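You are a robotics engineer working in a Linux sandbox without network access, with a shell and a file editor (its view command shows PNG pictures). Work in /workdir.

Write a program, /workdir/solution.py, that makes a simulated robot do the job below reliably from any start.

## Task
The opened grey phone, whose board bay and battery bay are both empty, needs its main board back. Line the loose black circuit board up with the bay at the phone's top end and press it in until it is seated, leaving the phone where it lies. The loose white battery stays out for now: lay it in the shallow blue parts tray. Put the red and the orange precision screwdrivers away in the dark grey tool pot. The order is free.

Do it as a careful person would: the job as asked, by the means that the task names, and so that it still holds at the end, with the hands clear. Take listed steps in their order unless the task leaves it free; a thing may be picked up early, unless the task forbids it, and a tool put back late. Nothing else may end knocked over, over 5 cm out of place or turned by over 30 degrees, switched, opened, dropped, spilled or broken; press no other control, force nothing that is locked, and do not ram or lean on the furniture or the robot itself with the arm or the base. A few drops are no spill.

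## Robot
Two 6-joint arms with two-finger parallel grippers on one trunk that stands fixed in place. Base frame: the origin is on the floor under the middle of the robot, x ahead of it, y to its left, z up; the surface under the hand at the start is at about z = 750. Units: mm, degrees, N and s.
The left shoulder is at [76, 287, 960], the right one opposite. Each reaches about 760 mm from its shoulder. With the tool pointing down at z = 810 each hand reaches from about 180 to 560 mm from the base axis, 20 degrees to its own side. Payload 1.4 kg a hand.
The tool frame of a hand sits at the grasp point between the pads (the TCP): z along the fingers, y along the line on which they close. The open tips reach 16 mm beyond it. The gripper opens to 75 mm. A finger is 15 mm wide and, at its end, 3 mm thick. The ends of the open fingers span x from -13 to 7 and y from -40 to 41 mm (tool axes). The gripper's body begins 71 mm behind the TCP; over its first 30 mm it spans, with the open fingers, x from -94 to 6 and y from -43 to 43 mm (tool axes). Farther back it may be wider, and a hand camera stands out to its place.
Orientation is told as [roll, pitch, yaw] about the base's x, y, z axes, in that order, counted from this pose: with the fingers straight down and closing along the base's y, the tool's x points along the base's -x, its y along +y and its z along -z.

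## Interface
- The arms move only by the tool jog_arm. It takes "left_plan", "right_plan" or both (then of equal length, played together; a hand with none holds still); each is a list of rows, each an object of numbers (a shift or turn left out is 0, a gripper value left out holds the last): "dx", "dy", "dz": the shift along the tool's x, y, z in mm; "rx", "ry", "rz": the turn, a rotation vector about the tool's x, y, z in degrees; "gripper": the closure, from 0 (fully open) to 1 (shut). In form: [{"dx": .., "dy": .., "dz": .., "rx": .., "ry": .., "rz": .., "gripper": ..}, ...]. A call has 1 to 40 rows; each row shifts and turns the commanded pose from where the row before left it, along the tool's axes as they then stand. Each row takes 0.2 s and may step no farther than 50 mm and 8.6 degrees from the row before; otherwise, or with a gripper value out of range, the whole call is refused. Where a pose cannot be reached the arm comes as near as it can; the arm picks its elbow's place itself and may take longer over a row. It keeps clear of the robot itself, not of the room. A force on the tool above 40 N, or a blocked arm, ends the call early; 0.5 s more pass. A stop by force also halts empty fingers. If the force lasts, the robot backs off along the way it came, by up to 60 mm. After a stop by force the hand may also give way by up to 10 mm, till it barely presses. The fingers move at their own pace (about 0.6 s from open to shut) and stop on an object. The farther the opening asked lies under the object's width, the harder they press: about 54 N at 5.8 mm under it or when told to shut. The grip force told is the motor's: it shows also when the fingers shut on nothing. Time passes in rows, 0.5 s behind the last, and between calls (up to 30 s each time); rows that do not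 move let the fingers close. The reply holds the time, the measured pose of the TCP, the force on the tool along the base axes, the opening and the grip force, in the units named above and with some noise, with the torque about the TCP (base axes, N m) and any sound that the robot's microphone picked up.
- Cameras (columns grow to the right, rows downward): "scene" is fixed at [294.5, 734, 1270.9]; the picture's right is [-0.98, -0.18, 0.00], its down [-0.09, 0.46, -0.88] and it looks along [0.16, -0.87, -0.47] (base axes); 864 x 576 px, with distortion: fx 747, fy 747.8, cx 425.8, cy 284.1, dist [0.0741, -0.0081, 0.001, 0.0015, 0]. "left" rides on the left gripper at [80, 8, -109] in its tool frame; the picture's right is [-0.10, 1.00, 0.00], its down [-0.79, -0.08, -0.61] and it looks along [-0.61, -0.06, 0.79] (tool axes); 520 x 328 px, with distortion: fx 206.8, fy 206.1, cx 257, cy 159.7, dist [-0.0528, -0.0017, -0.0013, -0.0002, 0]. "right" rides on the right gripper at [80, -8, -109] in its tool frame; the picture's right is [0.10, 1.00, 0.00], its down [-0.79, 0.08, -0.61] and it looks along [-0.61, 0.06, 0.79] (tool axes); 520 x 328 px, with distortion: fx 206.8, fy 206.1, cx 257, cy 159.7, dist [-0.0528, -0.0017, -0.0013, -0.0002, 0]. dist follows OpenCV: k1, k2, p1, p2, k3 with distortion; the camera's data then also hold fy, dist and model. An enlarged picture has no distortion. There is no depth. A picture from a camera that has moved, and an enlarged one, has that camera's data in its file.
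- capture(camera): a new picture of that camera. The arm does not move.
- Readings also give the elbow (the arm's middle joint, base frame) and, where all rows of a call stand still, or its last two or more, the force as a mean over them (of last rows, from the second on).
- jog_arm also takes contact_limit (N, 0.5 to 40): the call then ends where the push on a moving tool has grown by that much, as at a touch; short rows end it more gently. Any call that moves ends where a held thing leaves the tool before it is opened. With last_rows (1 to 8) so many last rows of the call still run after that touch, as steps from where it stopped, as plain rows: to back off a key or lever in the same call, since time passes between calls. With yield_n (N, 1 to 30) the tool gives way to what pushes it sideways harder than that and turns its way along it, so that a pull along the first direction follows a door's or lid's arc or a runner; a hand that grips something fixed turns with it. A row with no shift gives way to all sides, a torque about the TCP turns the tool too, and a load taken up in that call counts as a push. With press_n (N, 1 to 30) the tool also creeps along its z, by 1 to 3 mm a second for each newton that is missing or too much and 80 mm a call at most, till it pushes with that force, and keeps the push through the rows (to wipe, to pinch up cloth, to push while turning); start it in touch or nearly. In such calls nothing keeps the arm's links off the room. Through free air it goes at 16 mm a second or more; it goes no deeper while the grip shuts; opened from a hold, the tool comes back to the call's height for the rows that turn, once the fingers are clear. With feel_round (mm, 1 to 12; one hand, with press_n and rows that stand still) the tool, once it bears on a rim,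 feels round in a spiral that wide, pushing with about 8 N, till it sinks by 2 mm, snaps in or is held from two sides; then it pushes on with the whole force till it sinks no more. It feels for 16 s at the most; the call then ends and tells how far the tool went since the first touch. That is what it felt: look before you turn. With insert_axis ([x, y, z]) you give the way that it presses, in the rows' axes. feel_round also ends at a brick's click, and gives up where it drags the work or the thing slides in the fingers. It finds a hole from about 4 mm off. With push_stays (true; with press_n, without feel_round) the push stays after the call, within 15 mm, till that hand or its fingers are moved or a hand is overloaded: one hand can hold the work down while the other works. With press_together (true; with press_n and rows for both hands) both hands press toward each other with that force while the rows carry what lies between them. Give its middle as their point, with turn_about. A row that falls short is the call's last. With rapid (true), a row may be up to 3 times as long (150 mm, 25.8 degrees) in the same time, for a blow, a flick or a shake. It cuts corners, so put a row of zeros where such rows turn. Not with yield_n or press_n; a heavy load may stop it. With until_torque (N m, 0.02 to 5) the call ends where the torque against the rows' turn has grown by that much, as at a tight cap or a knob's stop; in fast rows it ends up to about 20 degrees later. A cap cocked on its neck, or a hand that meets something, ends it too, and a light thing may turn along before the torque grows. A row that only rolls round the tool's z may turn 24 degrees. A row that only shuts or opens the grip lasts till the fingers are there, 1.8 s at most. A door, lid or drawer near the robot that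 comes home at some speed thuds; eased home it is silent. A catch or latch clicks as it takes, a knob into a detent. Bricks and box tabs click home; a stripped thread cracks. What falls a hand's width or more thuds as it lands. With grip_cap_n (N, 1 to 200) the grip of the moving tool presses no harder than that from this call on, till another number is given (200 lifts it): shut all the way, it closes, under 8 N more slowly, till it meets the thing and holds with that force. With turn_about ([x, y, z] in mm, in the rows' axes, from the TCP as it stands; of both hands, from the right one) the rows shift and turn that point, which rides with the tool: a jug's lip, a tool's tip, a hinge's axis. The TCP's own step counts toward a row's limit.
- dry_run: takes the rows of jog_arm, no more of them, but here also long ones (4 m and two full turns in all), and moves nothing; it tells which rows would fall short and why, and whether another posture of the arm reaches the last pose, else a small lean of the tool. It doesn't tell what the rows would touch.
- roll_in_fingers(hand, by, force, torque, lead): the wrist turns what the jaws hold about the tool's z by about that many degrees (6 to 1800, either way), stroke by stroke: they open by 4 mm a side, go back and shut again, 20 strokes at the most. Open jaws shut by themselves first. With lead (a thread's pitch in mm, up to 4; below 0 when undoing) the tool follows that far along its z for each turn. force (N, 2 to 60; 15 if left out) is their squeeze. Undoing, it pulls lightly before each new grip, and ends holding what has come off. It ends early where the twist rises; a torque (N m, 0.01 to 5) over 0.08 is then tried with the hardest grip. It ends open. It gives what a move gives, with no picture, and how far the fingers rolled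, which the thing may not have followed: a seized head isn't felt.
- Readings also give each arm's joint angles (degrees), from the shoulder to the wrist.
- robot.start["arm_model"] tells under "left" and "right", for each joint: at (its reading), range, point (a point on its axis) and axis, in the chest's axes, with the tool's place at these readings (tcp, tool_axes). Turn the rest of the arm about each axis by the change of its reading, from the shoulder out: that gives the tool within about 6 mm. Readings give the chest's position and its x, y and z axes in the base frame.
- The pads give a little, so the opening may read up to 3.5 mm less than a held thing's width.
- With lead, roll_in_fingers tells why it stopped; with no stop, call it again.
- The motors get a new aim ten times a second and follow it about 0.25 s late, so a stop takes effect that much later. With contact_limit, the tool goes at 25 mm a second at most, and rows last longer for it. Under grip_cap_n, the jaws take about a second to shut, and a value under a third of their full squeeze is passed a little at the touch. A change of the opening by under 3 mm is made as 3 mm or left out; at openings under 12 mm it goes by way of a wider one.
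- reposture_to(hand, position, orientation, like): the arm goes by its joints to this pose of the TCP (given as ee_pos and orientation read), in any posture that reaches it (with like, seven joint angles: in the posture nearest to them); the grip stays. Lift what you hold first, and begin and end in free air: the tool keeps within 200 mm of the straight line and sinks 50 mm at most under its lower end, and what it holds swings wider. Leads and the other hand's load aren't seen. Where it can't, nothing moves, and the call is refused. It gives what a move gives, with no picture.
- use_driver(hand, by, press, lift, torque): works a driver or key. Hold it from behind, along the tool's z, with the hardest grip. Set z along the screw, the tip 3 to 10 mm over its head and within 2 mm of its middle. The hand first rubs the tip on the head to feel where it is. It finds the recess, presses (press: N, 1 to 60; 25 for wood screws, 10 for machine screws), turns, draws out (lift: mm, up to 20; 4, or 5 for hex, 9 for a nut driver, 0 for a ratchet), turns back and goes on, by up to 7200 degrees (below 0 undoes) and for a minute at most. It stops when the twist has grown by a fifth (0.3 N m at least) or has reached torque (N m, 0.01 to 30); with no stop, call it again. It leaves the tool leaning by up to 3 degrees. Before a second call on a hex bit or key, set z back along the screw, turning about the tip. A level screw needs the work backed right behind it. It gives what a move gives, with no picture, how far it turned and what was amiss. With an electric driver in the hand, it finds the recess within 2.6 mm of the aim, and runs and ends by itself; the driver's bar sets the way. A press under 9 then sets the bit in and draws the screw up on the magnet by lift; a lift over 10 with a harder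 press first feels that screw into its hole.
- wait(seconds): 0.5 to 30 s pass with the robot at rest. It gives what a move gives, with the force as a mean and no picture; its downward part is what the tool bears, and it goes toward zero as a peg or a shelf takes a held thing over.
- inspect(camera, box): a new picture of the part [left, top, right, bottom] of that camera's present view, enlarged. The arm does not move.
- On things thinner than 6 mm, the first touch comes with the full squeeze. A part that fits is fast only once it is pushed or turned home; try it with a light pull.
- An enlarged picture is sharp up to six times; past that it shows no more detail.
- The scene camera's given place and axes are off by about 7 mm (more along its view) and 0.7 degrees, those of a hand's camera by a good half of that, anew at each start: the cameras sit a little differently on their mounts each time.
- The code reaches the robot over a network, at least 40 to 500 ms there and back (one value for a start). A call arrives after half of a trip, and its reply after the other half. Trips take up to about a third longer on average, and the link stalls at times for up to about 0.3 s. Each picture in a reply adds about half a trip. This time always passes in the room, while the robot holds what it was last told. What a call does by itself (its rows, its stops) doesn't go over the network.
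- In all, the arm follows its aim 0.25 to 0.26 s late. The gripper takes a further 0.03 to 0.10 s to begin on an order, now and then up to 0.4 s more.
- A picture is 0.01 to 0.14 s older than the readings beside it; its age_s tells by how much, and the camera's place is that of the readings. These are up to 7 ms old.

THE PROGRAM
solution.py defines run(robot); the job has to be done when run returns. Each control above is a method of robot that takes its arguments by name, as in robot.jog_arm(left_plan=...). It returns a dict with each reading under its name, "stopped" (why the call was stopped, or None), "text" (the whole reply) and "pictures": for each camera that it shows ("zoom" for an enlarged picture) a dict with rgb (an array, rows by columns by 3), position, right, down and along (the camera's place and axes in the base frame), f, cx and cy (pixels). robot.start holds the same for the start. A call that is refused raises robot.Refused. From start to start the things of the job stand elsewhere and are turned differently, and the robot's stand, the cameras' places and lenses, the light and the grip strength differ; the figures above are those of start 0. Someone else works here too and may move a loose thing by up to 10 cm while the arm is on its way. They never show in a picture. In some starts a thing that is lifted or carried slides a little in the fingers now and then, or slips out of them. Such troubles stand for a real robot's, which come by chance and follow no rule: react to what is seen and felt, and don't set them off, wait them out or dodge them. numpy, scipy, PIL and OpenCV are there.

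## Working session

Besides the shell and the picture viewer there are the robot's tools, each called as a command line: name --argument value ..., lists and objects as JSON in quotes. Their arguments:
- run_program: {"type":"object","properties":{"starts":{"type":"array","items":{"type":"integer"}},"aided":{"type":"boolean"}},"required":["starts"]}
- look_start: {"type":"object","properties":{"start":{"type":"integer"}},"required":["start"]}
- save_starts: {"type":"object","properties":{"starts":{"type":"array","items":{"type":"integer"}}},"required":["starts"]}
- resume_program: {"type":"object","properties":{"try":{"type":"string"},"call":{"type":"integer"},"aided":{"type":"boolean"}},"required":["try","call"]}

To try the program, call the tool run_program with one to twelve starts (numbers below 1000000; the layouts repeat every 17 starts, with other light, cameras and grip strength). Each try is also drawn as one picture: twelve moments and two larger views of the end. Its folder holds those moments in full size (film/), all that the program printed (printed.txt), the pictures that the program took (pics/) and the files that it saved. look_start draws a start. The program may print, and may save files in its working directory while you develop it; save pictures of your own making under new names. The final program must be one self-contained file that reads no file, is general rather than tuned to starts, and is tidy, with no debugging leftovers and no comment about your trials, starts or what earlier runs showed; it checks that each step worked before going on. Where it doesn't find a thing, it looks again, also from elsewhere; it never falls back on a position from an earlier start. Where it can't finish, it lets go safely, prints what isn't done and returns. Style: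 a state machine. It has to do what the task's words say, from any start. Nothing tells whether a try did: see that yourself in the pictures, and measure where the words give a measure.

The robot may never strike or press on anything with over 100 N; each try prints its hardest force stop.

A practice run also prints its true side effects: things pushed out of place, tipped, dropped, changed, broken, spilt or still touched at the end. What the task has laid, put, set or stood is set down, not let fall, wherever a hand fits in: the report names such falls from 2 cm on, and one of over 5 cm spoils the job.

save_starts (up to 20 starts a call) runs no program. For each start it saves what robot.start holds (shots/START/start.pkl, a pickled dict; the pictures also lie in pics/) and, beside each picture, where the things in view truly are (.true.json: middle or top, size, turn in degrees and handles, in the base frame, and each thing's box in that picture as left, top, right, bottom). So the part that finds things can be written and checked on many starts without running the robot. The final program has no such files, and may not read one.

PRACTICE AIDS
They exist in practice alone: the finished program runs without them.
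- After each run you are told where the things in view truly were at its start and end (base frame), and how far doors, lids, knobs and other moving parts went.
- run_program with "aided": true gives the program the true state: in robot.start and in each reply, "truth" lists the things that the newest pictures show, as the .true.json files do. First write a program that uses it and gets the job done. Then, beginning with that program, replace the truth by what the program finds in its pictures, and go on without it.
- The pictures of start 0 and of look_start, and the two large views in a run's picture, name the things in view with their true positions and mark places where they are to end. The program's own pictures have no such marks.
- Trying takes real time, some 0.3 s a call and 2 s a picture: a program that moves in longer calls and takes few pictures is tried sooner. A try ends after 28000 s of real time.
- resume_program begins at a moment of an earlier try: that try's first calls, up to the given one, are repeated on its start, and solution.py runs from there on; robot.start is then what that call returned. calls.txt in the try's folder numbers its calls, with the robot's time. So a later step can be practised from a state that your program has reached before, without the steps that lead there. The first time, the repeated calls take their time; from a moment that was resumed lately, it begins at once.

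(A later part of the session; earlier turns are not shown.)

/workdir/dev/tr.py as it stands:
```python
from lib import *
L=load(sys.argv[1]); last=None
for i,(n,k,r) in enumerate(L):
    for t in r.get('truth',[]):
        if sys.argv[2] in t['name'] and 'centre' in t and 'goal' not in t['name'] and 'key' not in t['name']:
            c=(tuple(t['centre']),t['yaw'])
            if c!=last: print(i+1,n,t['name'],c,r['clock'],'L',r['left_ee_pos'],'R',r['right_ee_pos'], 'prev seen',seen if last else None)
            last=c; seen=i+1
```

```bash
cd /workdir; sed -n '/LAY_IN_TRAY/,$p' runs/029_start209/dev.txt | grep -v "scenepot\|bottle" | cut -c1-170 | head -70; python3 dev/tr.py 029_start209 "tool pot" 2>/dev/null| cut -c1-160
```

```text
226 LAY_IN_TRAY battery
227    !! ['stopped in row 7 (right hand): the held thing left the tool; the commanded pose is now the measured one'] [-5.2, -1.4, 1.3]
227 PRINT lay_in_tray: stopped in row 7 (right hand): the held thing left the tool; the commanded pose is now the measured one
227 RECOVER battery
230   release [349.8 -212.2 813.1 | 0.2 -1.0 52.5] 0.0
238   sight r battery NO m 0.45 sup 0.60 sh 0.69 X0 [ 348.9 -212.9  754. ]
239    wide battery 0.62(391,-182) 0.35(481,-95) 0.29(328,-230)
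240   sight r battery NO m 0.52 sup 0.46 sh 1.00 X0 [ 391.4 -182.9  754. ]
241   sight r battery NO m 0.28 None [481.4 -95.4 754. ]
242   sight r battery NO m 0.36 None [ 328.9 -230.4  754. ]
242 PRINT recover: the battery is not where it was
242 LOCATE battery
246    wide battery 0.63(388,-196) 0.48(276,13) 0.47(491,-73)
247   sight l battery NO m 0.56 sup 0.57 sh 1.00 X4 [ 388.7 -196.1  754. ]
248   sight l battery NO m 0.35 None [276.2  13.9 754. ]
249   sight l battery NO m 0.35 None [491.2 -73.6 754. ]
253    wide battery 0.77(392,-184) 0.59(264,-439) 0.54(339,-421)
254   sight r battery NO m 0.62 sup 0.55 sh 1.00 X2 [ 392.4 -184.3  754. ]
255   sight r battery NO m 0.49 sup 0.36 sh 0.95 X6 [ 264.9 -439.3  754. ]
256   sight r battery NO m 0.51 sup 0.46 sh 1.00 X6 [ 339.9 -421.8  754. ]
260    wide battery 0.45(690,243) 0.45(1055,481) 0.44(827,106)
261   sight l battery NO m 0.45 sup 0.15 sh 1.00 X0 [690.4 243.8 754. ]
262   sight l battery NO m 0.37 None [827.9 106.3 754. ]
266    wide battery 0.45(700,-498) 0.44(615,-373) 0.43(895,-443)
267   sight r battery NO m 0.47 sup 0.14 sh 1.00 X0 [ 700.8 -498.1  754. ]
268   sight r battery NO m 0.39 None [ 615.8 -373.1  754. ]
269   sight r battery NO m 0.46 sup 0.31 sh 1.00 X1 [ 895.8 -443.1  754. ]
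273    wide battery 0.66(387,-193) 0.47(697,259) 0.45(700,306)
274   sight l battery NO m 0.56 sup 0.58 sh 1.00 X1 [ 387.9 -193.3  754. ]
275   sight l battery NO m 0.43 sup 0.11 sh 1.00 X0 [697.9 259.2 754. ]
276   sight l battery NO m 0.42 sup 0.14 sh 1.00 X1 [700.4 306.7 754. ]
280    wide battery 0.46(532,-77) 0.44(497,-24) 0.43(849,155)
281   sight r battery NO m 0.28 None [532.4 -77.4 754. ]
282   sight r battery NO m 0.28 None [497.4 -24.9 754. ]
283   sight r battery NO m 0.36 None [849.9 155.1 754. ]
287    wide battery 0.44(693,290) 0.44(696,370) 0.42(471,40)
288   sight l battery NO m 0.37 None [694.  290.9 754. ]
289   sight l battery NO m 0.41 sup 0.20 sh 1.00 X0 [696.5 370.9 754. ]
290   sight l battery NO m 0.33 None [471.5  40.9 754. ]
294    wide battery 0.69(390,-178) 0.59(303,-443) 0.54(293,-513)
295   sight r battery NO m 0.61 sup 0.53 sh 1.00 X0 [ 391.  -178.3  754. ]
296   sight r battery NO m 0.47 sup 0.47 sh 0.63 X0 [ 303.5 -443.3  754. ]
297   sight r battery NO m 0.41 sup 0.21 sh 0.62 X0 [ 293.5 -513.3  754. ]
297 PRINT locate: the battery is not to be seen
297 RECOVER battery
298 LOCATE battery
303    wide battery 0.64(387,-191) 0.49(492,-66) 0.48(277,16)
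304   sight l battery NO m 0.55 sup 0.58 sh 1.00 X5 [ 387.4 -191.1  754. ]
305   sight l battery NO m 0.35 None [492.4 -66.1 754. ]
306   sight l battery NO m 0.36 None [277.4  16.4 754. ]
310    wide battery 0.77(392,-183) 0.60(264,-441) 0.54(337,-423)
311   sight r battery NO m 0.62 sup 0.49 sh 1.00 X1 [ 392.4 -183.7  754. ]
312   sight r battery NO m 0.49 sup 0.37 sh 0.95 X2 [ 264.9 -441.2  754. ]
313   sight r battery NO m 0.52 sup 0.46 sh 1.00 X2 [ 337.4 -423.7  754. ]
317    wide battery 0.46(1050,533) 0.45(1052,481) 0.44(490,116)
318   sight l battery NO m 0.27 None [490.  116.2 754. ]
322    wide battery 0.43(617,-373) 0.43(702,-496) 0.42(797,-58)
323   sight r battery NO m 0.39 None [ 617.1 -373.7  754. ]
324   sight r battery NO m 0.47 sup 0.15 sh 1.00 X0 [ 702.1 -496.2  754. ]
325   sight r battery NO m 0.35 None [797.1 -58.7 754. ]
329    wide battery 0.66(388,-192) 0.48(693,250) 0.46(701,322)
330   sight l battery OK m 0.56 sup 0.61 sh 1.00 X1 [391.6 -194.3 750.0 | 0.0 0.0 -34.6]err [  2.6 -12.3] true [389, -182, 761] y-42 t12
330 APPROACH battery
330   plan ('right', Grasp(cost=0.0, along=0, yaw=90, lean=0, roll=0, width=61.5, opening=75.0, across=0.0, up=0.0), 'None')
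335   sight r battery NO m 0.51 sup 0.36 sh 0.99 X3 [ 391.6 -194.3  754. ]
336    wide battery 0.59(389,-176) 0.36(481,-94) 0.33(484,-14)
337   sight r battery NO m 0.52 sup 0.34 sh 1.00 X3 [ 389.1 -176.8  754. ]
338   sight r battery NO m 0.30 None [481.6 -94.3 754. ]
339   sight r battery NO m 0.37 None [484.1 -14.3 754. ]
339 PRINT approach: the battery is not where it was
1 start grey tool pot ((480.0, 243.0, 790.0), -172.0) 0.0 L [302.2, 139.8, 1022.0] R [256.7, -95.7, 1021.6] prev seen None
113 jog_arm grey tool pot ((488.0, 243.0, 790.0), -171.0) 147.1 L [399.1, 189.9, 772.7] R [209.8, -520.4, 1011.0] prev seen 112
116 jog_arm grey tool pot ((491.0, 242.0, 790.0), -170.0) 150.4 L [394.2, 193.1, 769.1] R [209.9, -520.3, 1010.9] prev seen 115
143 jog_arm grey tool pot ((492.0, 242.0, 790.0), -170.0) 193.2 L [495.6, 234.6, 846.3] R [209.8, -520.3, 1011.0] prev seen 142
203 jog_arm grey tool pot ((499.0, 241.0, 790.0), -170.0) 286.7 L [497.5, 242.6, 846.4] R [210.8, -521.2, 1011.5] prev seen 202
```

```bash
cd /workdir; ls; ls dev dev/src; wc -l dev/src/*; cat dev/mk.sh
```

```text
dev
pics
runs
shots
solution.py
start0
view
dev:
b1.py
ba.pkl
ba.py
base0.py
base1.py
blk.py
c.py
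d1.py
d10.py
d11.py
d12.py
d2.py
d3.py
d4.py
d5.py
d6.py
d7.py
d8.py
d9.py
dry.py
e1.py
e10.py
e2.py
e3.py
e4.py
e5.py
e6.py
e7.py
e8.py
e9.py
ed.py
f1.py
f2.py
final_v1.py
geo1.pkl
geo1.py
geo2.py
geo3.pkl
geo3.py
geo4.py
inj.py
j.py
j1.py
k1.py
k2.py
k3.py
k4.py
k5.py
k6.py
kin0.py
lag.py
lib.py
lint.py
mk.sh
mont.py
mv.py
p1.py
p2.py
replay.py
s.py
s1.py
s2.py
s3.py
s4.py
s5.py
sh.py
src
src_old
t1.py
t2.py
t3.py
tr.py
truepose.py
v1.py
v2.pkl
v2.py
v3.py
v4.py
v5.py
v6.py
v7.py
v8.py
wrap.py
x.py
zm.py

dev/src:
10_head.py
20_parts.py
30_vision.py
40_arm.py
50_plan.py
60_job.py
   92 dev/src/10_head.py
  258 dev/src/20_parts.py
  290 dev/src/30_vision.py
  392 dev/src/40_arm.py
  263 dev/src/50_plan.py
  605 dev/src/60_job.py
 1900 total
#!/bin/bash
cd /workdir; python3 - "$@" <<'P'
import glob,sys
s='\n\n\n'.join(open(f).read().strip('\n') for f in sorted(glob.glob('dev/src/*.py')))+'\n'
for f in sys.argv[1:]: s+=open('dev/'+f+'.py').read()
compile(s,'solution.py','exec'); open('solution.py','w').write(s)
P
```

```bash
cd /workdir; cat dev/src/10_head.py dev/src/40_arm.py
```

```text
"""Seat a phone's main board, lay its battery in the tray and put two screwdrivers in the pot.

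Things are found by matching simple models of them to the pictures. Every fit of a thing that
lies flat also tells how the arm truly stands, which corrects its readings. Lengths are in mm,
angles in degrees, and poses are 4 x 4 matrices in the base frame unless they are named otherwise.
"""
import copy
import functools
import itertools
from collections import Counter
from dataclasses import dataclass, replace

import cv2
import numpy as np
from numpy.linalg import inv, norm
from scipy.optimize import least_squares
from scipy.spatial.transform import Rotation

TABLE = 750.0
SIDES = ("left", "right")


class Setback(Exception):
    """A step did not work; the state machine lets go and looks again."""


# ---------------------------------------------------------------- poses

def rigid(shift=(0, 0, 0), turn=(0, 0, 0)):
    """Pose from a shift and a rotation vector."""
    pose = np.eye(4)
    pose[:3, :3] = cv2.Rodrigues(np.radians(np.array(turn, float)))[0]
    pose[:3, 3] = shift
    return pose


def lying(x, y, yaw):
    """Pose of a thing that lies on the table."""
    return rigid((x, y, TABLE), (0, 0, yaw))


def from_axes(position, axes):
    u, _, vt = np.linalg.svd(np.array(axes, float).T)
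    pose = rigid(position)
    pose[:3, :3] = u @ vt
    return pose


def pointing(yaw=0.0, lean=0.0, roll=0.0):
    """The tool's turn: fingers down, then leaning away from its camera and rolled sideways."""
    return (rigid(turn=(0, 0, yaw)) @ rigid(turn=(roll, 0, 0)) @ rigid(turn=(0, -lean, 0))
            @ np.diag([-1.0, 1.0, -1.0, 1.0]))


def apply(pose, points):
    return np.asarray(points, float) @ pose[:3, :3].T + pose[:3, 3]


def raised(pose, height):
    return rigid((0, 0, height)) @ pose


def turn_of(pose):
    return Rotation.from_matrix(pose[:3, :3]).as_rotvec(degrees=True)


def heading(vector):
    return float(np.degrees(np.arctan2(vector[1], vector[0])))


def yaw_of(pose):
    return heading(pose[:2, 0])


def tilt_of(pose):
    return heading((pose[2, 2], norm(pose[:2, 2])))


def propped(pose):
    """Whether a thing at this pose lies on something else than the table."""
    return abs(pose[2, 3] - TABLE) + tilt_of(pose) > 0.1


def gap(a, b):
    """Level distance between two poses."""
    return float(norm(a[:2, 3] - b[:2, 3]))


def line(start, end, spacing):
    return np.linspace(start, end, int(norm(np.subtract(end, start)) / spacing) + 2)


# ---------------------------------------------------------------- the arms

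TIP = np.array([1.2, 0.0, 16.0])
FINGER = np.array([[-23.6, 0, -8], [-4.5, 0, 16], [6.6, 0, 16], [6.6, 2.7, 16], [8.6, 6.3, -13.4],
                   [9.1, 14.8, -35]])
FINGER_ROOT = np.array([[-94, 0, -58], [-94, 10, -71], [9, 38, -71], [9, 0, -71]])
PALM = np.array(list(itertools.product((-94, 12), (-78, 78), (-71, -101))), float)
WIDEST = 75.0
CHEST_FRONT, PEDESTAL_FRONT, PEDESTAL_TOP = 115.0, 160.0, 855.0
ACROSS_CHEST = 68.0


def fingers(points, width):
    """Both fingers' points at this opening, from those of one finger."""
    return [(points + (0, width / 2, 0)) * (1, side, 1) for side in (1, -1)]


@functools.lru_cache(maxsize=64)
def hand_points(width):
    """Points on the fingers, and points on the hand's body, camera and wrist, in the tool's frame."""
    edges = [*zip(FINGER, FINGER[1:]), (FINGER[0], FINGER_ROOT[0]), (FINGER[2], FINGER_ROOT[3]),
             (FINGER[-1], FINGER_ROOT[2]), ((-4.5, 2.7, 16), (-23.6, 5, -8)), ((-23.6, 5, -8), FINGER_ROOT[1])]
    finger = np.vstack([line(a, b, 4) for a, b in edges])
    palm = [line(a, b, 14) for a, b in itertools.combinations(PALM, 2)]
    ring = np.array([(np.cos(a), np.sin(a), 0) for a in np.radians(np.arange(0, 360, 30))])
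    wrist = [(-44, 0, z) + 40 * ring for z in range(-260, -100, 30)]
    camera = [(86, 0, -120) + 28 * np.roll(ring, k, axis=1) for k in range(3)]
    return np.vstack(fingers(finger, width)), np.vstack(palm + wrist + camera)


def off_trunk(tool):
    """Whether the hand is clear of the robot's own body at this pose."""
    x, _, z = apply(tool, hand_points(0)[1]).T
    return (x > np.where(z < PEDESTAL_TOP, PEDESTAL_FRONT, CHEST_FRONT)).all()


def finger_contour(width):
    points, along = [], []
    for side, corners in zip((-1, 1), fingers(FINGER, width)):
        for start, end, count in zip(corners, corners[1:], (16, 8, 3, 14, 8)):
            points.append(start + np.outer((np.arange(count) + 0.5) / count, end - start))
            along.append(np.tile(side * (end - start) / norm(end - start), (count, 1)))
    points = np.vstack(points)
    return Contour(points, np.vstack(along), np.tile([-0.4, 0, 0], (len(points), 1)))


class Chain:
    """The kinematics of an arm's six moving joints."""

    def __init__(self, model, chest):
        self.used = [k for k, axis in enumerate(model["axis"]) if any(axis)]
        self.zero, self.range, points, axes = (np.array(model[key], float)[self.used]
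                                               for key in ("at", "range", "point", "axis"))
        self.points, self.axes = points + chest, axes / norm(axes, axis=1, keepdims=True)
        self.tool = from_axes(np.add(model["tcp"], chest), model["tool_axes"])
        self.range[0, 1] = min(self.range[0, 1], ACROSS_CHEST)

    def links(self, joints):
        pose, poses = np.eye(4), []
        for point, axis, angle in zip(self.points, self.axes, joints - self.zero):
            step = rigid(turn=axis * angle)
            step[:3, 3] = point - step[:3, :3] @ point
            pose = pose @ step
            poses.append(pose)
        return np.array(poses)

    def forward(self, joints):
        return self.links(joints)[-1] @ self.tool

    def slopes(self, links, point):
        """How a point on the tool shifts, and how the tool turns, with each joint (per radian)."""
        axes = np.einsum("kij,kj->ki", links[:, :3, :3], self.axes)
        points = np.einsum("kij,kj->ki", links[:, :3, :3], self.points) + links[:, :3, 3]
        return np.c_[np.cross(axes, point - points), axes].T

    def solve(self, pose, joints, margin=0.0):
        """Joint angles near the given ones that reach the pose, or None."""
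        weights = np.array([1, 1, 1, 200, 200, 200.0])
        for _ in range(30):
            links = self.links(joints)
            tool = links[-1] @ self.tool
            miss = weights * np.r_[pose[:3, 3] - tool[:3, 3], np.radians(turn_of(pose @ inv(tool)))]
            if norm(miss) < 0.05:
                return joints
            slope = weights[:, None] * self.slopes(links, tool[:3, 3])
            step = np.degrees(np.linalg.solve(slope.T @ slope + 25 * np.eye(6), slope.T @ miss))
            joints = np.clip(joints + step * min(1, 25 / np.abs(step).max()),
                             self.range[:, 0] + margin, self.range[:, 1] - margin)
        return None


def between(start, end, share):
    pose = start @ rigid(turn=share * turn_of(inv(start) @ end))
    pose[:3, 3] += share * (end[:3, 3] - start[:3, 3])
    return pose


def eased(steps):
    """The shares of a way of about so many steps that slows at its end."""
    count = int(steps) + 1
    return np.r_[1:count, count - 0.35, count - 0.1, count] / count


class Arm:
    """One arm with its camera. It keeps a Kalman estimate of the errors of its readings: joint
    offsets (0:6), the camera's shift and turn on its mount (6:12), the height (12), and a tilt
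    and height (13:16) that hold only near the present pose."""

    SPREAD = np.array([0.7, 1, 1, 2.5, 2, 2, 2.5, 2.5, 5, 0.25, 0.25, 0.25, 2, 0.4, 0.4, 1.5])
    FRICTION = np.array([0.2, 0.8, 0.45, 0.3, 0.33, 0.33])
    STIFFNESS = np.array([1400, 1400, 1400, 175, 175, 175.0])

    def __init__(self, robot, side):
        self.robot, self.side = robot, side
        self.chain = Chain(robot.start["arm_model"][side], np.array(robot.start["chest position"]))
        self.errors, self.covariance = np.zeros(16), np.diag(self.SPREAD ** 2)
        self.lag = np.outer((-1, 1), self.FRICTION)
        self.read(robot.start)
        self.command = self.measured_at = self.told
        self.seed, self.shoulder = self.joints, self.chain.points[0]
        self.snapped = self.knows_fingers = self.astray = False
        self.lens = Picture(robot.start["pictures"][side])
        self.mount = inv(self.told) @ self.lens.pose

    def read(self, reply):
        turn = Rotation.from_euler("xyz", reply[f"{self.side}_orientation"], degrees=True)
        self.told = rigid(reply[f"{self.side}_ee_pos"], turn.as_rotvec(degrees=True)) @ pointing()
        joints = np.array(reply[f"{self.side}_joint angles"], float)[self.chain.used]
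        finer = self.chain.solve(self.told, joints)
        self.joints = joints if finer is None else finer
        self.width = reply[f"{self.side}_grip_width"]

    def correction(self, joints, errors):
        """What turns a pose as it is read into the true one, at these joint angles."""
        true = self.chain.forward(joints + errors[:6])
        pivot = rigid(true[:3, 3])
        local = rigid((0, 0, errors[12] + errors[15]), (errors[13], errors[14], 0))
        return pivot @ local @ inv(pivot) @ true @ inv(self.chain.forward(joints))

    def camera(self, errors):
        """The camera's true pose on the tool."""
        return rigid(errors[6:9]) @ self.mount @ rigid(turn=errors[9:12])

    @property
    def pose(self):
        return self.correction(self.joints, self.errors) @ self.told

    def pose_at(self, joints):
        return self.correction(joints, self.errors) @ self.chain.forward(joints)

    def joints_for(self, pose, joints, margin=0.0):
        """The joint readings at which the tool truly has this pose, or None."""
        for _ in range(2):
            joints = self.chain.solve(inv(self.correction(joints, self.errors)) @ pose, joints, margin)
            if joints is None:
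                return None
        return joints

    def outward(self, pose):
        way = (pose[:3, 3] - self.shoulder) * (1, 1, 0)
        return way / norm(way)

    def reaches(self, *poses):
        """Whether the arm gets to all these poses with a little to spare."""
        joints = self.seed
        for pose in poses:
            joints = self.joints_for(rigid(7 * self.outward(pose)) @ pose, joints, 3.0)
            if joints is None:
                return False
        return True

    def play(self, rows, **options):
        for first in range(0, len(rows), 40):
            reply = self.robot.jog_arm(**{f"{self.side}_plan": rows[first:first + 40]}, **options)
            self.read(reply)
            self.snapped |= "snap" in reply["text"]
            if reply["stopped"]:
                self.command, self.astray = self.told, True
                raise Setback(reply["stopped"])
            self.astray |= "out of reach" in reply["text"]

    def restate(self):
        """Sets the commanded pose anew, in free air, where the robot may have altered it."""
        if not self.astray:
            return
        aim = np.clip(self.joints + self.lag.mean(0), *self.chain.range.T)
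        command, like = self.chain.forward(aim), np.zeros(7)
        like[self.chain.used] = aim
        turn = Rotation.from_matrix((command @ pointing())[:3, :3]).as_euler("xyz", degrees=True)
        try:
            self.read(self.robot.reposture_to(hand=self.side, position=command[:3, 3].tolist(),
                                              orientation=turn.tolist(), like=like.tolist()))
            self.command, self.astray = command, False
        except self.robot.Refused as refusal:
            print(f"the {self.side} arm keeps its command: {refusal}")

    def steer(self, commands):
        """Takes the commanded pose through these, a row or a few for each."""
        rows = []
        for goal in commands:
            whole = inv(self.command) @ goal
            count = int(max(norm(whole[:3, 3]) / 48, norm(turn_of(whole)) / 8.4)) + 1
            stops = [between(self.command, goal, k / count) for k in range(count + 1)]
            for before, after in zip(stops, stops[1:]):
                step = inv(before) @ after
                rows.append(dict(zip(("dx", "dy", "dz", "rx", "ry", "rz"),
                                     map(float, np.r_[step[:3, 3], turn_of(step)]))))
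            self.command = goal
        self.play(rows)

    def leading(self, joints, force):
        """The joint commands that make the fingertips push with this force from these angles."""
        links = self.chain.links(joints)
        lever = self.chain.slopes(links, apply(links[-1] @ self.chain.tool, TIP))[:3]
        return joints + force @ lever / self.STIFFNESS

    def follow(self, path, force=(0, 0, 0)):
        """Goes through joint angles. Each joint's command leads by the lag that it showed last, and
        by as much as makes the fingertips push with this force where something holds them back."""
        aims, before, ways = [], self.joints, np.zeros(6)
        for joints in path:
            after = self.leading(joints, force)
            ways = np.where(np.abs(after - before) > 0.04, np.sign(after - before), ways)
            aim = after + self.lag.mean(0) + ways * (self.lag[1] - self.lag[0]) / 2
            aims.append(np.clip(aim, *self.chain.range.T))
            before = after
        self.steer([self.chain.forward(aim) for aim in aims])
        for row, way in enumerate((-1, 1)):
            seen = np.clip(aims[-1] - self.joints, way * self.FRICTION - 0.7, way * self.FRICTION + 0.7)
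            self.lag[row] += 0.6 * (seen - self.lag[row]) * (ways == way) * (not any(force) and not self.astray)

    def relax(self):
        self.follow([self.joints])

    def move(self, goal, pace=10.0):
        """Goes in a straight line to a true pose."""
        path, start = [self.joints], self.pose
        whole = inv(start) @ goal
        for share in eased(max(norm(whole[:3, 3]) / pace, norm(turn_of(whole)) / (pace / 3))):
            path.append(self.joints_for(between(start, goal, share), path[-1]))
            if path[-1] is None:
                raise Setback("a pose is out of reach")
        self.follow(path[1:])

    def travel(self, goal, things, load):
        """Goes to a pose by the joints, as low as keeps the hand and its load clear of the things."""
        self.restate()
        body = np.vstack([*hand_points(self.width), load])
        end = self.joints_for(goal, self.seed)
        if end is None:
            raise Setback("a pose is out of reach")

        def clearance(joints):
            points = apply(self.pose_at(joints), body)
            return min(room(points, things), points[:, 2].min() - TABLE)

        def lifted(joints, height):
            pose = self.pose_at(joints)
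            rise = max(height - pose[2, 3], 0)
            return self.joints_for(rigid(rise * ((0, 0, 1) - 0.35 * self.outward(pose))) @ pose, joints)

        needed = min(18, clearance(self.joints) - 3, clearance(end) - 3)
        lowest = min(self.pose[2, 3], goal[2, 3])
        detours = [[lifted(joints, lowest + rise) for joints in (self.joints, end)] for rise in (0, 25, 55, 100, 160)]
        tucked = [np.r_[min(joints[0], self.seed[0]), self.seed[1:5], joints[5]] for joints in (self.joints, end)]
        for detour in detours + [[first, *tucked, last] for first, last in detours]:
            stops, path = [joints for joints in (self.joints, *detour, end) if joints is not None], []
            for before, after in zip(stops, stops[1:]):
                span = norm(self.chain.forward(before)[:3, 3] - self.chain.forward(after)[:3, 3])
                steps = max(span / 28, np.abs(after - before).max() / 6)
                path += [before + share * (after - before) for share in eased(steps) if steps > 0.02]
            if all(clearance(joints) >= needed for joints in path):
                break
        else:
            raise Setback("there is no clear way")
        self.follow(path + [end])
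        if self.astray:
            self.restate()
            self.move(goal)

    def drag(self, shift, push):
        """Moves the fingertips by a level shift while they push down on what is under them."""
        start, length = self.pose, norm(shift)
        way = np.r_[shift[:2], 0] / length
        for lead in np.arange(3, length + 24, max(2, length / 10)):
            sunk = np.clip(self.pose[2, 3] - start[2, 3], -12, 0)
            joints = self.joints_for(raised(rigid(lead * way), sunk) @ start, self.joints)
            if joints is None or self.astray:
                break
            self.follow([joints], (0, 0, -push))
            if (apply(self.pose, TIP) - apply(start, TIP)) @ way > length:
                break

    def settle(self, pose, level=1.0, height=2.0, turn=1.0, tries=6):
        """Corrects the pose in free air till it is within these bounds; tells whether it is."""
        for attempt in range(tries + 1):
            miss = self.pose[:3, 3] - pose[:3, 3]
            if norm(miss[:2]) < level and abs(miss[2]) < height and norm(turn_of(inv(pose) @ self.pose)) < turn:
                return True
            joints = self.joints_for(pose, self.joints)
            if attempt == tries or joints is None:
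                return False
            self.follow([joints])

    def grip(self, width, force=200.0):
        row = {"gripper": float(np.clip(1 - width / WIDEST, 0, 1))}
        self.play([row, {}], grip_cap_n=force)

    def pinch(self, force):
        """Shuts the fingers till they stand still."""
        for _ in range(4):
            before = self.width
            self.grip(0, force)
            if abs(self.width - before) < 0.4:
                break

    def picture(self, points=None):
        """A new picture: the whole view, or the part that holds these points of the base frame."""
        if points is None:
            return self.develop(Picture(self.robot.capture(camera=self.side)["pictures"][self.side]))
        return self.enlarged(self.lens.pixels(apply(inv(self.pose @ self.camera(self.errors)), points)))

    def enlarged(self, pixels):
        """A new picture of the part of the view that holds these pixels."""
        reply = self.robot.inspect(camera=self.side, box=self.lens.box(pixels))
        return self.develop(Picture(reply["pictures"]["zoom"]))

    def develop(self, picture):
        """Gives a picture its camera's true pose and marks the hand in it."""
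        picture.pose = self.pose @ self.camera(self.errors)
        grown = fingers(np.vstack([FINGER + (1, 1, 1), FINGER - (1, 1, 0), FINGER_ROOT]), self.width)
        for points in (*grown, PALM):
            picture.hide(apply(inv(self.camera(self.errors)), points))
        return picture

    def fade(self):
        """Forgets the local errors as far as the tool has moved since they were measured."""
        step = inv(self.measured_at) @ self.told
        kept = np.exp(-norm(step[:3, 3]) / 150 - norm(turn_of(step)) / 40)
        fading = np.r_[np.ones(13), np.full(3, kept)]
        self.errors, self.measured_at = self.errors * fading, self.told
        self.covariance = self.covariance * np.outer(fading, fading) + np.diag((1 - fading ** 2) * self.SPREAD ** 2)

    def learn_height(self, height):
        """Takes in the tool's true height, known by a touch."""
        self.fade()
        slope = np.array([(self.correction(self.joints, self.errors + step) @ self.told - self.pose)[2, 3]
                          for step in np.eye(16)])
        gain = self.covariance @ slope / (slope @ self.covariance @ slope + 1.0)
        self.errors = self.errors + gain * (height - self.pose[2, 3])
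        self.covariance = self.covariance - np.outer(gain, slope @ self.covariance)

    def learn(self, fit):
        self.errors = self.errors + fit.values[:16]
        self.covariance = fit.covariance[:16, :16]

    def find_fingers(self):
        """Measures how the camera sits on the hand, by the open fingers' outline."""
        contour = finger_contour(self.width)
        frame = np.vstack([contour.points + shift for shift in ((0, 9, 16), (0, -9, 0))])
        picture = self.picture(apply(self.pose, frame))
        picture.hidden[:] = 0
        fit = fit_contour(picture, contour, lambda v: inv(self.camera(self.errors + v)), self.covariance, 7)
        if fit.support > 0.65:
            self.learn(fit)
            self.knows_fingers = True

    def measure(self, part, picture, guess, least, leeway=(15, 15, 6)):
        """Fits a part that lies on the table near `guess`, and with it the arm's errors; None if it
        isn't there."""
        seen = inv(self.pose) @ guess
        self.fade()

        def poses(v):
            tool = self.correction(self.joints, self.errors + v[:16]) @ self.told
            carried = tool @ seen
            return tool, lying(*carried[:2, 3], yaw_of(carried)) @ rigid((v[16], v[17], 0), (0, 0, v[18]))

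        def place(v):
            tool, thing = poses(v)
            return inv(tool @ self.camera(self.errors + v[:16])) @ thing

        spread = np.diag(np.r_[np.zeros(16), leeway] ** 2)
        spread[:16, :16] = self.covariance
        fit = fit_contour(picture, part.edges((inv(guess) @ picture.pose)[:3, 3]), place, spread, part.REACH)
        surprise = fit.values[:16] @ np.linalg.solve(self.covariance, fit.values[:16])
        if not fit.sound(least) or surprise > 50:
            return None
        pose = poses(fit.values)[1]
        self.learn(fit)
        return pose
```

```bash
cd /workdir; cat dev/src/20_parts.py
```

```text
# ---------------------------------------------------------------- what the things look like

MAT = (88, 98, 118)
COLOUR_AXES = np.array([[0.2, 0.2, 0.2], [1.0, -1.0, 0.0], [0.5, 0.5, -1.0]], np.float32)


def tones(rgb):
    """Logarithmic brightness and two colour axes; a colour cast only shifts them."""
    return np.log(np.asarray(rgb, np.float32) + 14) @ COLOUR_AXES.T


@dataclass
class Contour:
    """Points on edges, the edges' directions, the colour step from right to left of each, and how
    far the real edges may lie from them."""
    points: np.ndarray
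    along: np.ndarray
    steps: np.ndarray
    slack: float = 0.35


def colour_step(inside, outside):
    inside, outside = np.asarray(inside, float), np.asarray(outside, float)
    return (inside - outside) @ COLOUR_AXES.T / ((inside + outside).mean(-1, keepdims=True) / 2 + 14)


def outline(x0, x1, y0, y1, radius, spacing):
    """Evenly spaced points, anticlockwise round a rounded rectangle, and their directions."""
    corners = ((x1 - radius, y1 - radius), (x0 + radius, y1 - radius),
               (x0 + radius, y0 + radius), (x1 - radius, y0 + radius))
    arcs = [np.radians(90 * k + np.linspace(0, 90, 7)) for k in range(4)]
    ring = np.vstack([c + radius * np.c_[np.cos(a), np.sin(a)] for c, a in zip(corners, arcs)])
    ring = np.vstack([ring, ring[:1]])
    length = np.r_[0, np.cumsum(norm(np.diff(ring, axis=0), axis=1))]
    count = max(10, int(length[-1] / spacing))

    def at(shift):
        s = ((np.arange(count) + 0.5) * length[-1] / count + shift) % length[-1]
        return np.c_[np.interp(s, length, ring[:, 0]), np.interp(s, length, ring[:, 1])]

    along = at(0.2) - at(-0.2)
    return at(0.0), along / norm(along, axis=1, keepdims=True)


class Part:
    """A thing as coloured patches (x0, x1, y0, y1, corner radius, height, colour, sharp), seen
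    from above and painted in their order. The first patch or `box` gives its outline. `level` is
    the height of what is seen, `top` that of the thing, and `grain` the size of telling detail.
    A match must score LIKELY in a whole view to earn a close look, and there KNOWN at the thing's
    last place or NEW elsewhere; then the share SUPPORT of its edges must be found."""

    FINE, MARGIN, REACH, GROUND = 0.2, 6, 4, MAT
    LIKELY, KNOWN, NEW, SUPPORT = 0.12, 0.15, 0.4, 0.6
    YAWS, STRETCHES = np.arange(0, 360, 6), (1.0,)

    def __init__(self, name, patches, level, top, grain, spacing=1.5, box=None):
        self.name, self.level, self.top, self.grain = name, level, top, grain
        box = np.array(box or patches[0][:4], float).reshape(2, 2)
        self.middle, self.half = box.mean(1), np.diff(box).ravel() / 2
        self.radius = float(norm(self.half))
        self.size = 2 * (self.half + self.MARGIN)
        self.paint = np.full((*np.round(self.size / self.FINE).astype(int), 3), self.GROUND, np.uint8)
        owner = np.full(self.paint.shape[:2], -1, np.int16)
        for k, patch in enumerate(patches):
            ring = np.round(self.cell(outline(*patch[:5], self.FINE)[0])[:, ::-1]).astype(np.int32)
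            cv2.fillPoly(self.paint, [ring], patch[6])
            cv2.fillPoly(owner, [ring], k)
        points, along, steps = [], [], []
        for k, patch in enumerate(patches):
            ring, way = outline(*patch[:5], spacing)
            inner, outer = (tuple(np.round(self.cell(ring + s * way[:, ::-1] * (-1, 1))).astype(int).T)
                            for s in (0.5, -0.5))
            step = colour_step(self.paint[inner], self.paint[outer])
            keep = (owner[inner] == k) & (owner[outer] < k) & (norm(step, axis=1) > 0.1) & patch[7]
            points.append(np.c_[ring, np.full(len(ring), patch[5])][keep])
            along.append(np.c_[way, np.zeros(len(way))][keep])
            steps.append(step[keep])
        self.contour = Contour(np.vstack(points), np.vstack(along), np.vstack(steps))

    def cell(self, points):
        return (points - self.middle + self.size / 2) / self.FINE - 0.5

    def features(self, rgb, grain):
        """What is compared between the template and a picture, both seen from above."""
        image = tones(rgb)
        image[..., 0] -= 0.6 * cv2.GaussianBlur(image[..., 0], (0, 0), 12 / grain)
        return image

    def template(self, grain):
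        rows, columns = np.round(self.size / grain).astype(int)
        small = cv2.resize(self.paint, (columns, rows), interpolation=cv2.INTER_AREA)
        return self.features(cv2.GaussianBlur(small.astype(np.float32), (0, 0), 0.8), grain)

    def edges(self, eye):
        """The contour as it is seen from this point of the thing's frame."""
        return self.contour

    def centre(self, pose):
        return apply(pose, (*self.middle, self.level))

    def corners(self, margin=0.0, height=0.0):
        return np.array([(*(self.middle + (self.half + margin) * signs), height)
                         for signs in ((-1, -1), (1, -1), (1, 1), (-1, 1))])

    def block(self):
        return np.vstack([self.corners(0.5, 0), self.corners(0.5, min(self.top, 9))])

    def border(self, margin=0.0):
        corners = self.corners(margin)
        return np.vstack([line(a, b, 8) for a, b in zip(corners, np.roll(corners, 1, 0))])

    def distance(self, pose, points):
        """Level distance of points from the thing's outline, 0 inside it."""
        local = apply(inv(pose), points)[:, :2]
        return norm(np.maximum(np.abs(local - self.middle) - self.half, 0), axis=1)


class Tray(Part):
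    """Known by its blue alone. On the sides that face the camera its outline is its foot."""

    MARGIN, REACH = 18, 9
    YAWS = np.arange(0, 180, 6)

    def features(self, rgb, grain):
        return np.clip(-tones(rgb)[..., 1:].sum(-1, keepdims=True) / 0.2 - 1.8, 0, 1)

    def edges(self, eye):
        points = self.contour.points.copy()
        outward = self.contour.along[:, 1::-1] * (1, -1)
        points[((eye - points)[:, :2] * outward).sum(1) > 0, 2] = 0
        return replace(self.contour, points=points, slack=0.9)


class Wall(Part):
    """The space of a tray's wall alone."""

    def distance(self, pose, points):
        inside = (self.half - 5 - np.abs(apply(inv(pose), points)[:, :2])).min(1)
        return np.maximum(super().distance(pose, points), inside)


class Driver(Part):
    """A screwdriver, known by its handle's hue. Its x runs from the cap's end to the tip."""

    KNOWN = NEW = 0.45
    HANDLE = np.array([(8.5, 3.7), (15, 3.2), (22, 2.9), (35, 3.8), (58, 3.8), (67.5, 2.0)])

    def __init__(self, name, colour):
        super().__init__(name, [(8.5, 67, -3.5, 3.5, 1, 4.5, colour, True)],
                         level=4.5, top=11, grain=1.5, box=(0, 102, -5.5, 5.5))
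        self.hue = tones(colour)[1:]

    def tint(self, rgb):
        """How much of the handle's colour each pixel has, and whether its hue is the handle's."""
        colours = tones(rgb)[..., 1:] / (self.hue @ self.hue)
        along, across = colours @ self.hue, colours @ (self.hue[::-1] * (1, -1))
        return along, np.abs(across) < 0.3 * along + 0.05

    def features(self, rgb, grain):
        along, alike = self.tint(rgb)
        ground = cv2.morphologyEx(along, cv2.MORPH_OPEN, np.ones((int(14 / grain),) * 2))
        return np.float32(alike * np.clip((along - np.maximum(ground, 0)) / 0.35 - 0.45, 0, 1))[..., None]


class Round(Part):
    """An upright tube, known by its thin, lighter rim."""

    GROUND = (42, 42, 45)
    LIKELY, NEW, SUPPORT = 0.24, 0.2, 0.5
    YAWS, STRETCHES = (0,), (0.88, 0.92, 0.96, 1.0, 1.04, 1.08, 1.12)
    WALL = 4.0

    def features(self, rgb, grain):
        light = tones(rgb)[..., 0]
        return np.clip(light - cv2.GaussianBlur(light, (0, 0), 3 / grain), -0.06, 0.06)[..., None]

    def rings(self, *heights):
        ring = outline(*np.outer(self.half + 3, (-1, 1)).ravel(), self.half[0] + 3, 18)[0]
        return np.array([(x, y, z) for x, y in ring for z in heights])

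    def distance(self, pose, points):
        out = norm(np.asarray(points)[:, :2] - pose[:2, 3], axis=1) - self.half[0]
        return np.maximum(np.maximum(out, -out - self.WALL), 0)


class Column(Round):
    """A round space that the hands keep out of."""

    WALL = np.inf


def disc(x, y, radius, height, colour):
    return (x - radius, x + radius, y - radius, y + radius, radius, height, colour, True)


def plates(height, colour, *boxes):
    return [(*box, 0.2, height, colour, True) for box in boxes]


GOLD, BRASS, COPPER, STEEL = (200, 170, 100), (150, 130, 80), (210, 140, 95), (175, 180, 180)
DARK, FRAME, FLOOR, WHITE, PURPLE = (42, 44, 48), (62, 65, 68), (140, 145, 150), (215, 215, 218), (100, 75, 150)

# The board's and the phone's x run toward the phone's top; the phone's origin is its bay's middle.
BOARD = Part("main board", [
    (-23, 23, -33.4, 33.4, 5, 0.3, (50, 58, 72), True),
    *plates(1.3, STEEL, (-15.9, 2.2, -25.9, -10.9), (-17.4, -4.3, -9.7, 7.4), (-11.9, 1.1, 8.7, 25.7)),
    *plates(2.3, COPPER, (-11.9, 1.6, -24.7, -12.3), (-8, 0.4, 9.6, 22.9)),
    *plates(1.2, STEEL, (-13.8, -4.7, -31.7, -27.1), (-1, 5.3, -30.9, -25.7), (-9.9, -0.8, 26.8, 31.4),
            (13.2, 20.4, -14.8, -8.2), (15.8, 20.5, -24.9, -16.9)),
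    *plates(1.8, BRASS, (-21.2, -18.2, -26.3, -18.7), (-21.4, -18.9, -7.9, 5.6), (-20.9, -18.4, 16.8, 26.4),
            (-16, -13.5, 14.3, 22.9), (7.8, 10.4, -25.8, -18.1)),
    (2.6, 5.7, 9.7, 25.2, 0.3, 1.2, STEEL, False),
    (6.7, 18.2, 7.5, 27.6, 2, 3.2, (130, 135, 140), False),
    *[disc(12.8, y, 2.5, 3.3, DARK) for y in (12.75, 22)],
    *[disc(x, y, 1.95, 1, GOLD) for x, y in ((-20.1, -13.05), (-20.1, 12.75), (8.7, -29.85), (5.7, 29.65))],
], level=1.5, top=4, grain=2.0)

PHONE = Part("phone", [
    (-126.5, 25.7, -36, 36, 9, 5, FRAME, False),
    (-102, 23.6, -33.7, 33.7, 4, 3, FLOOR, False),
    (-100.7, -26.45, -31.15, 29.65, 1, 3, (172, 178, 178), True),
    *plates(3.5, FRAME, (-24.55, -23.2, -33.6, 33.6)),
    *plates(3, (55, 55, 57), (-102, -25, 0.8, 13.75)),
    *plates(5.5, (165, 90, 45), (-25.7, -23.45, 1.25, 13.25)),
    (-14.1, 1.9, -17.75, 8.3, 1, 3, (190, 150, 142), True),
    (7.8, 19.7, 6.3, 28.15, 1, 3, DARK, True),
    (15.25, 22.2, -9.1, 3.65, 1, 3, DARK, True),
    (-123, -105, 5, 33, 2, 4, (45, 90, 65), False),
    (-122, -106, -8.5, 2, 0.3, 5, (190, 120, 65), False),
    (-113, -106, -4, 5, 0.3, 6, WHITE, False),
    *[disc(x, y, 1.78, 3, GOLD) for x, y in
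      ((-19.95, -14.65), (-19.95, 12.25), (16.8, -29.55), (8.95, 9.3), (9.85, 30.05))],
], level=3.5, top=6, grain=3.0)

BATTERY = Part("battery", [
    (-31, 31, -36.3, 36.3, 2, 4, WHITE, True),
    (-30.2, -19.3, -36.2, 36.2, 0.5, 4, PURPLE, True),
    (-28, -22, -18, 18, 0.5, 4, (150, 135, 180), False),
    (-11, 23, 10, 18.5, 0.5, 4, (165, 155, 190), False),
    (-14, 26, 26, 32, 0.5, 4, (135, 135, 138), False),
], level=4, top=4, grain=2.5, spacing=2.0)

RED = Driver("red screwdriver", (140, 22, 26))
ORANGE = Driver("orange screwdriver", (175, 110, 22))
TRAY = Tray("tray", [(-60, 60, -47.2, 47.2, 5, 16, (35, 100, 175), True)], level=12, top=16, grain=4.0, spacing=3.0)
TRAY_WALL = Wall("tray's wall", [(-60, 60, -47.2, 47.2, 5, 16, DARK, True)], level=12, top=16, grain=4.0)
POT = Round("tool pot", [disc(0, 0, 35, 80, (72, 74, 82)), disc(0, 0, 31.5, 80, DARK)],
            level=80, top=80, grain=1.6, spacing=3.0)
BOTTLE = Column("bottle", [disc(0, 0, 55, 0, WHITE)], level=162, top=325, grain=4.0)
POTTED = Column("screwdrivers in the pot", [disc(0, 0, 48, 0, WHITE)], level=80, top=112, grain=4.0)
DRIVERS = (RED, ORANGE)
TRAY_FLOOR, POT_FLOOR, BAY_FLOOR = 2.0, 7.0, 4.5


def room(points, things):
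    """How far these points stay from all the things, given as {part: pose}."""
    return min((np.hypot(part.distance(pose, points), np.maximum(points[:, 2] - TABLE - part.top, 0)).min()
                for part, pose in things.items()), default=np.inf)
```

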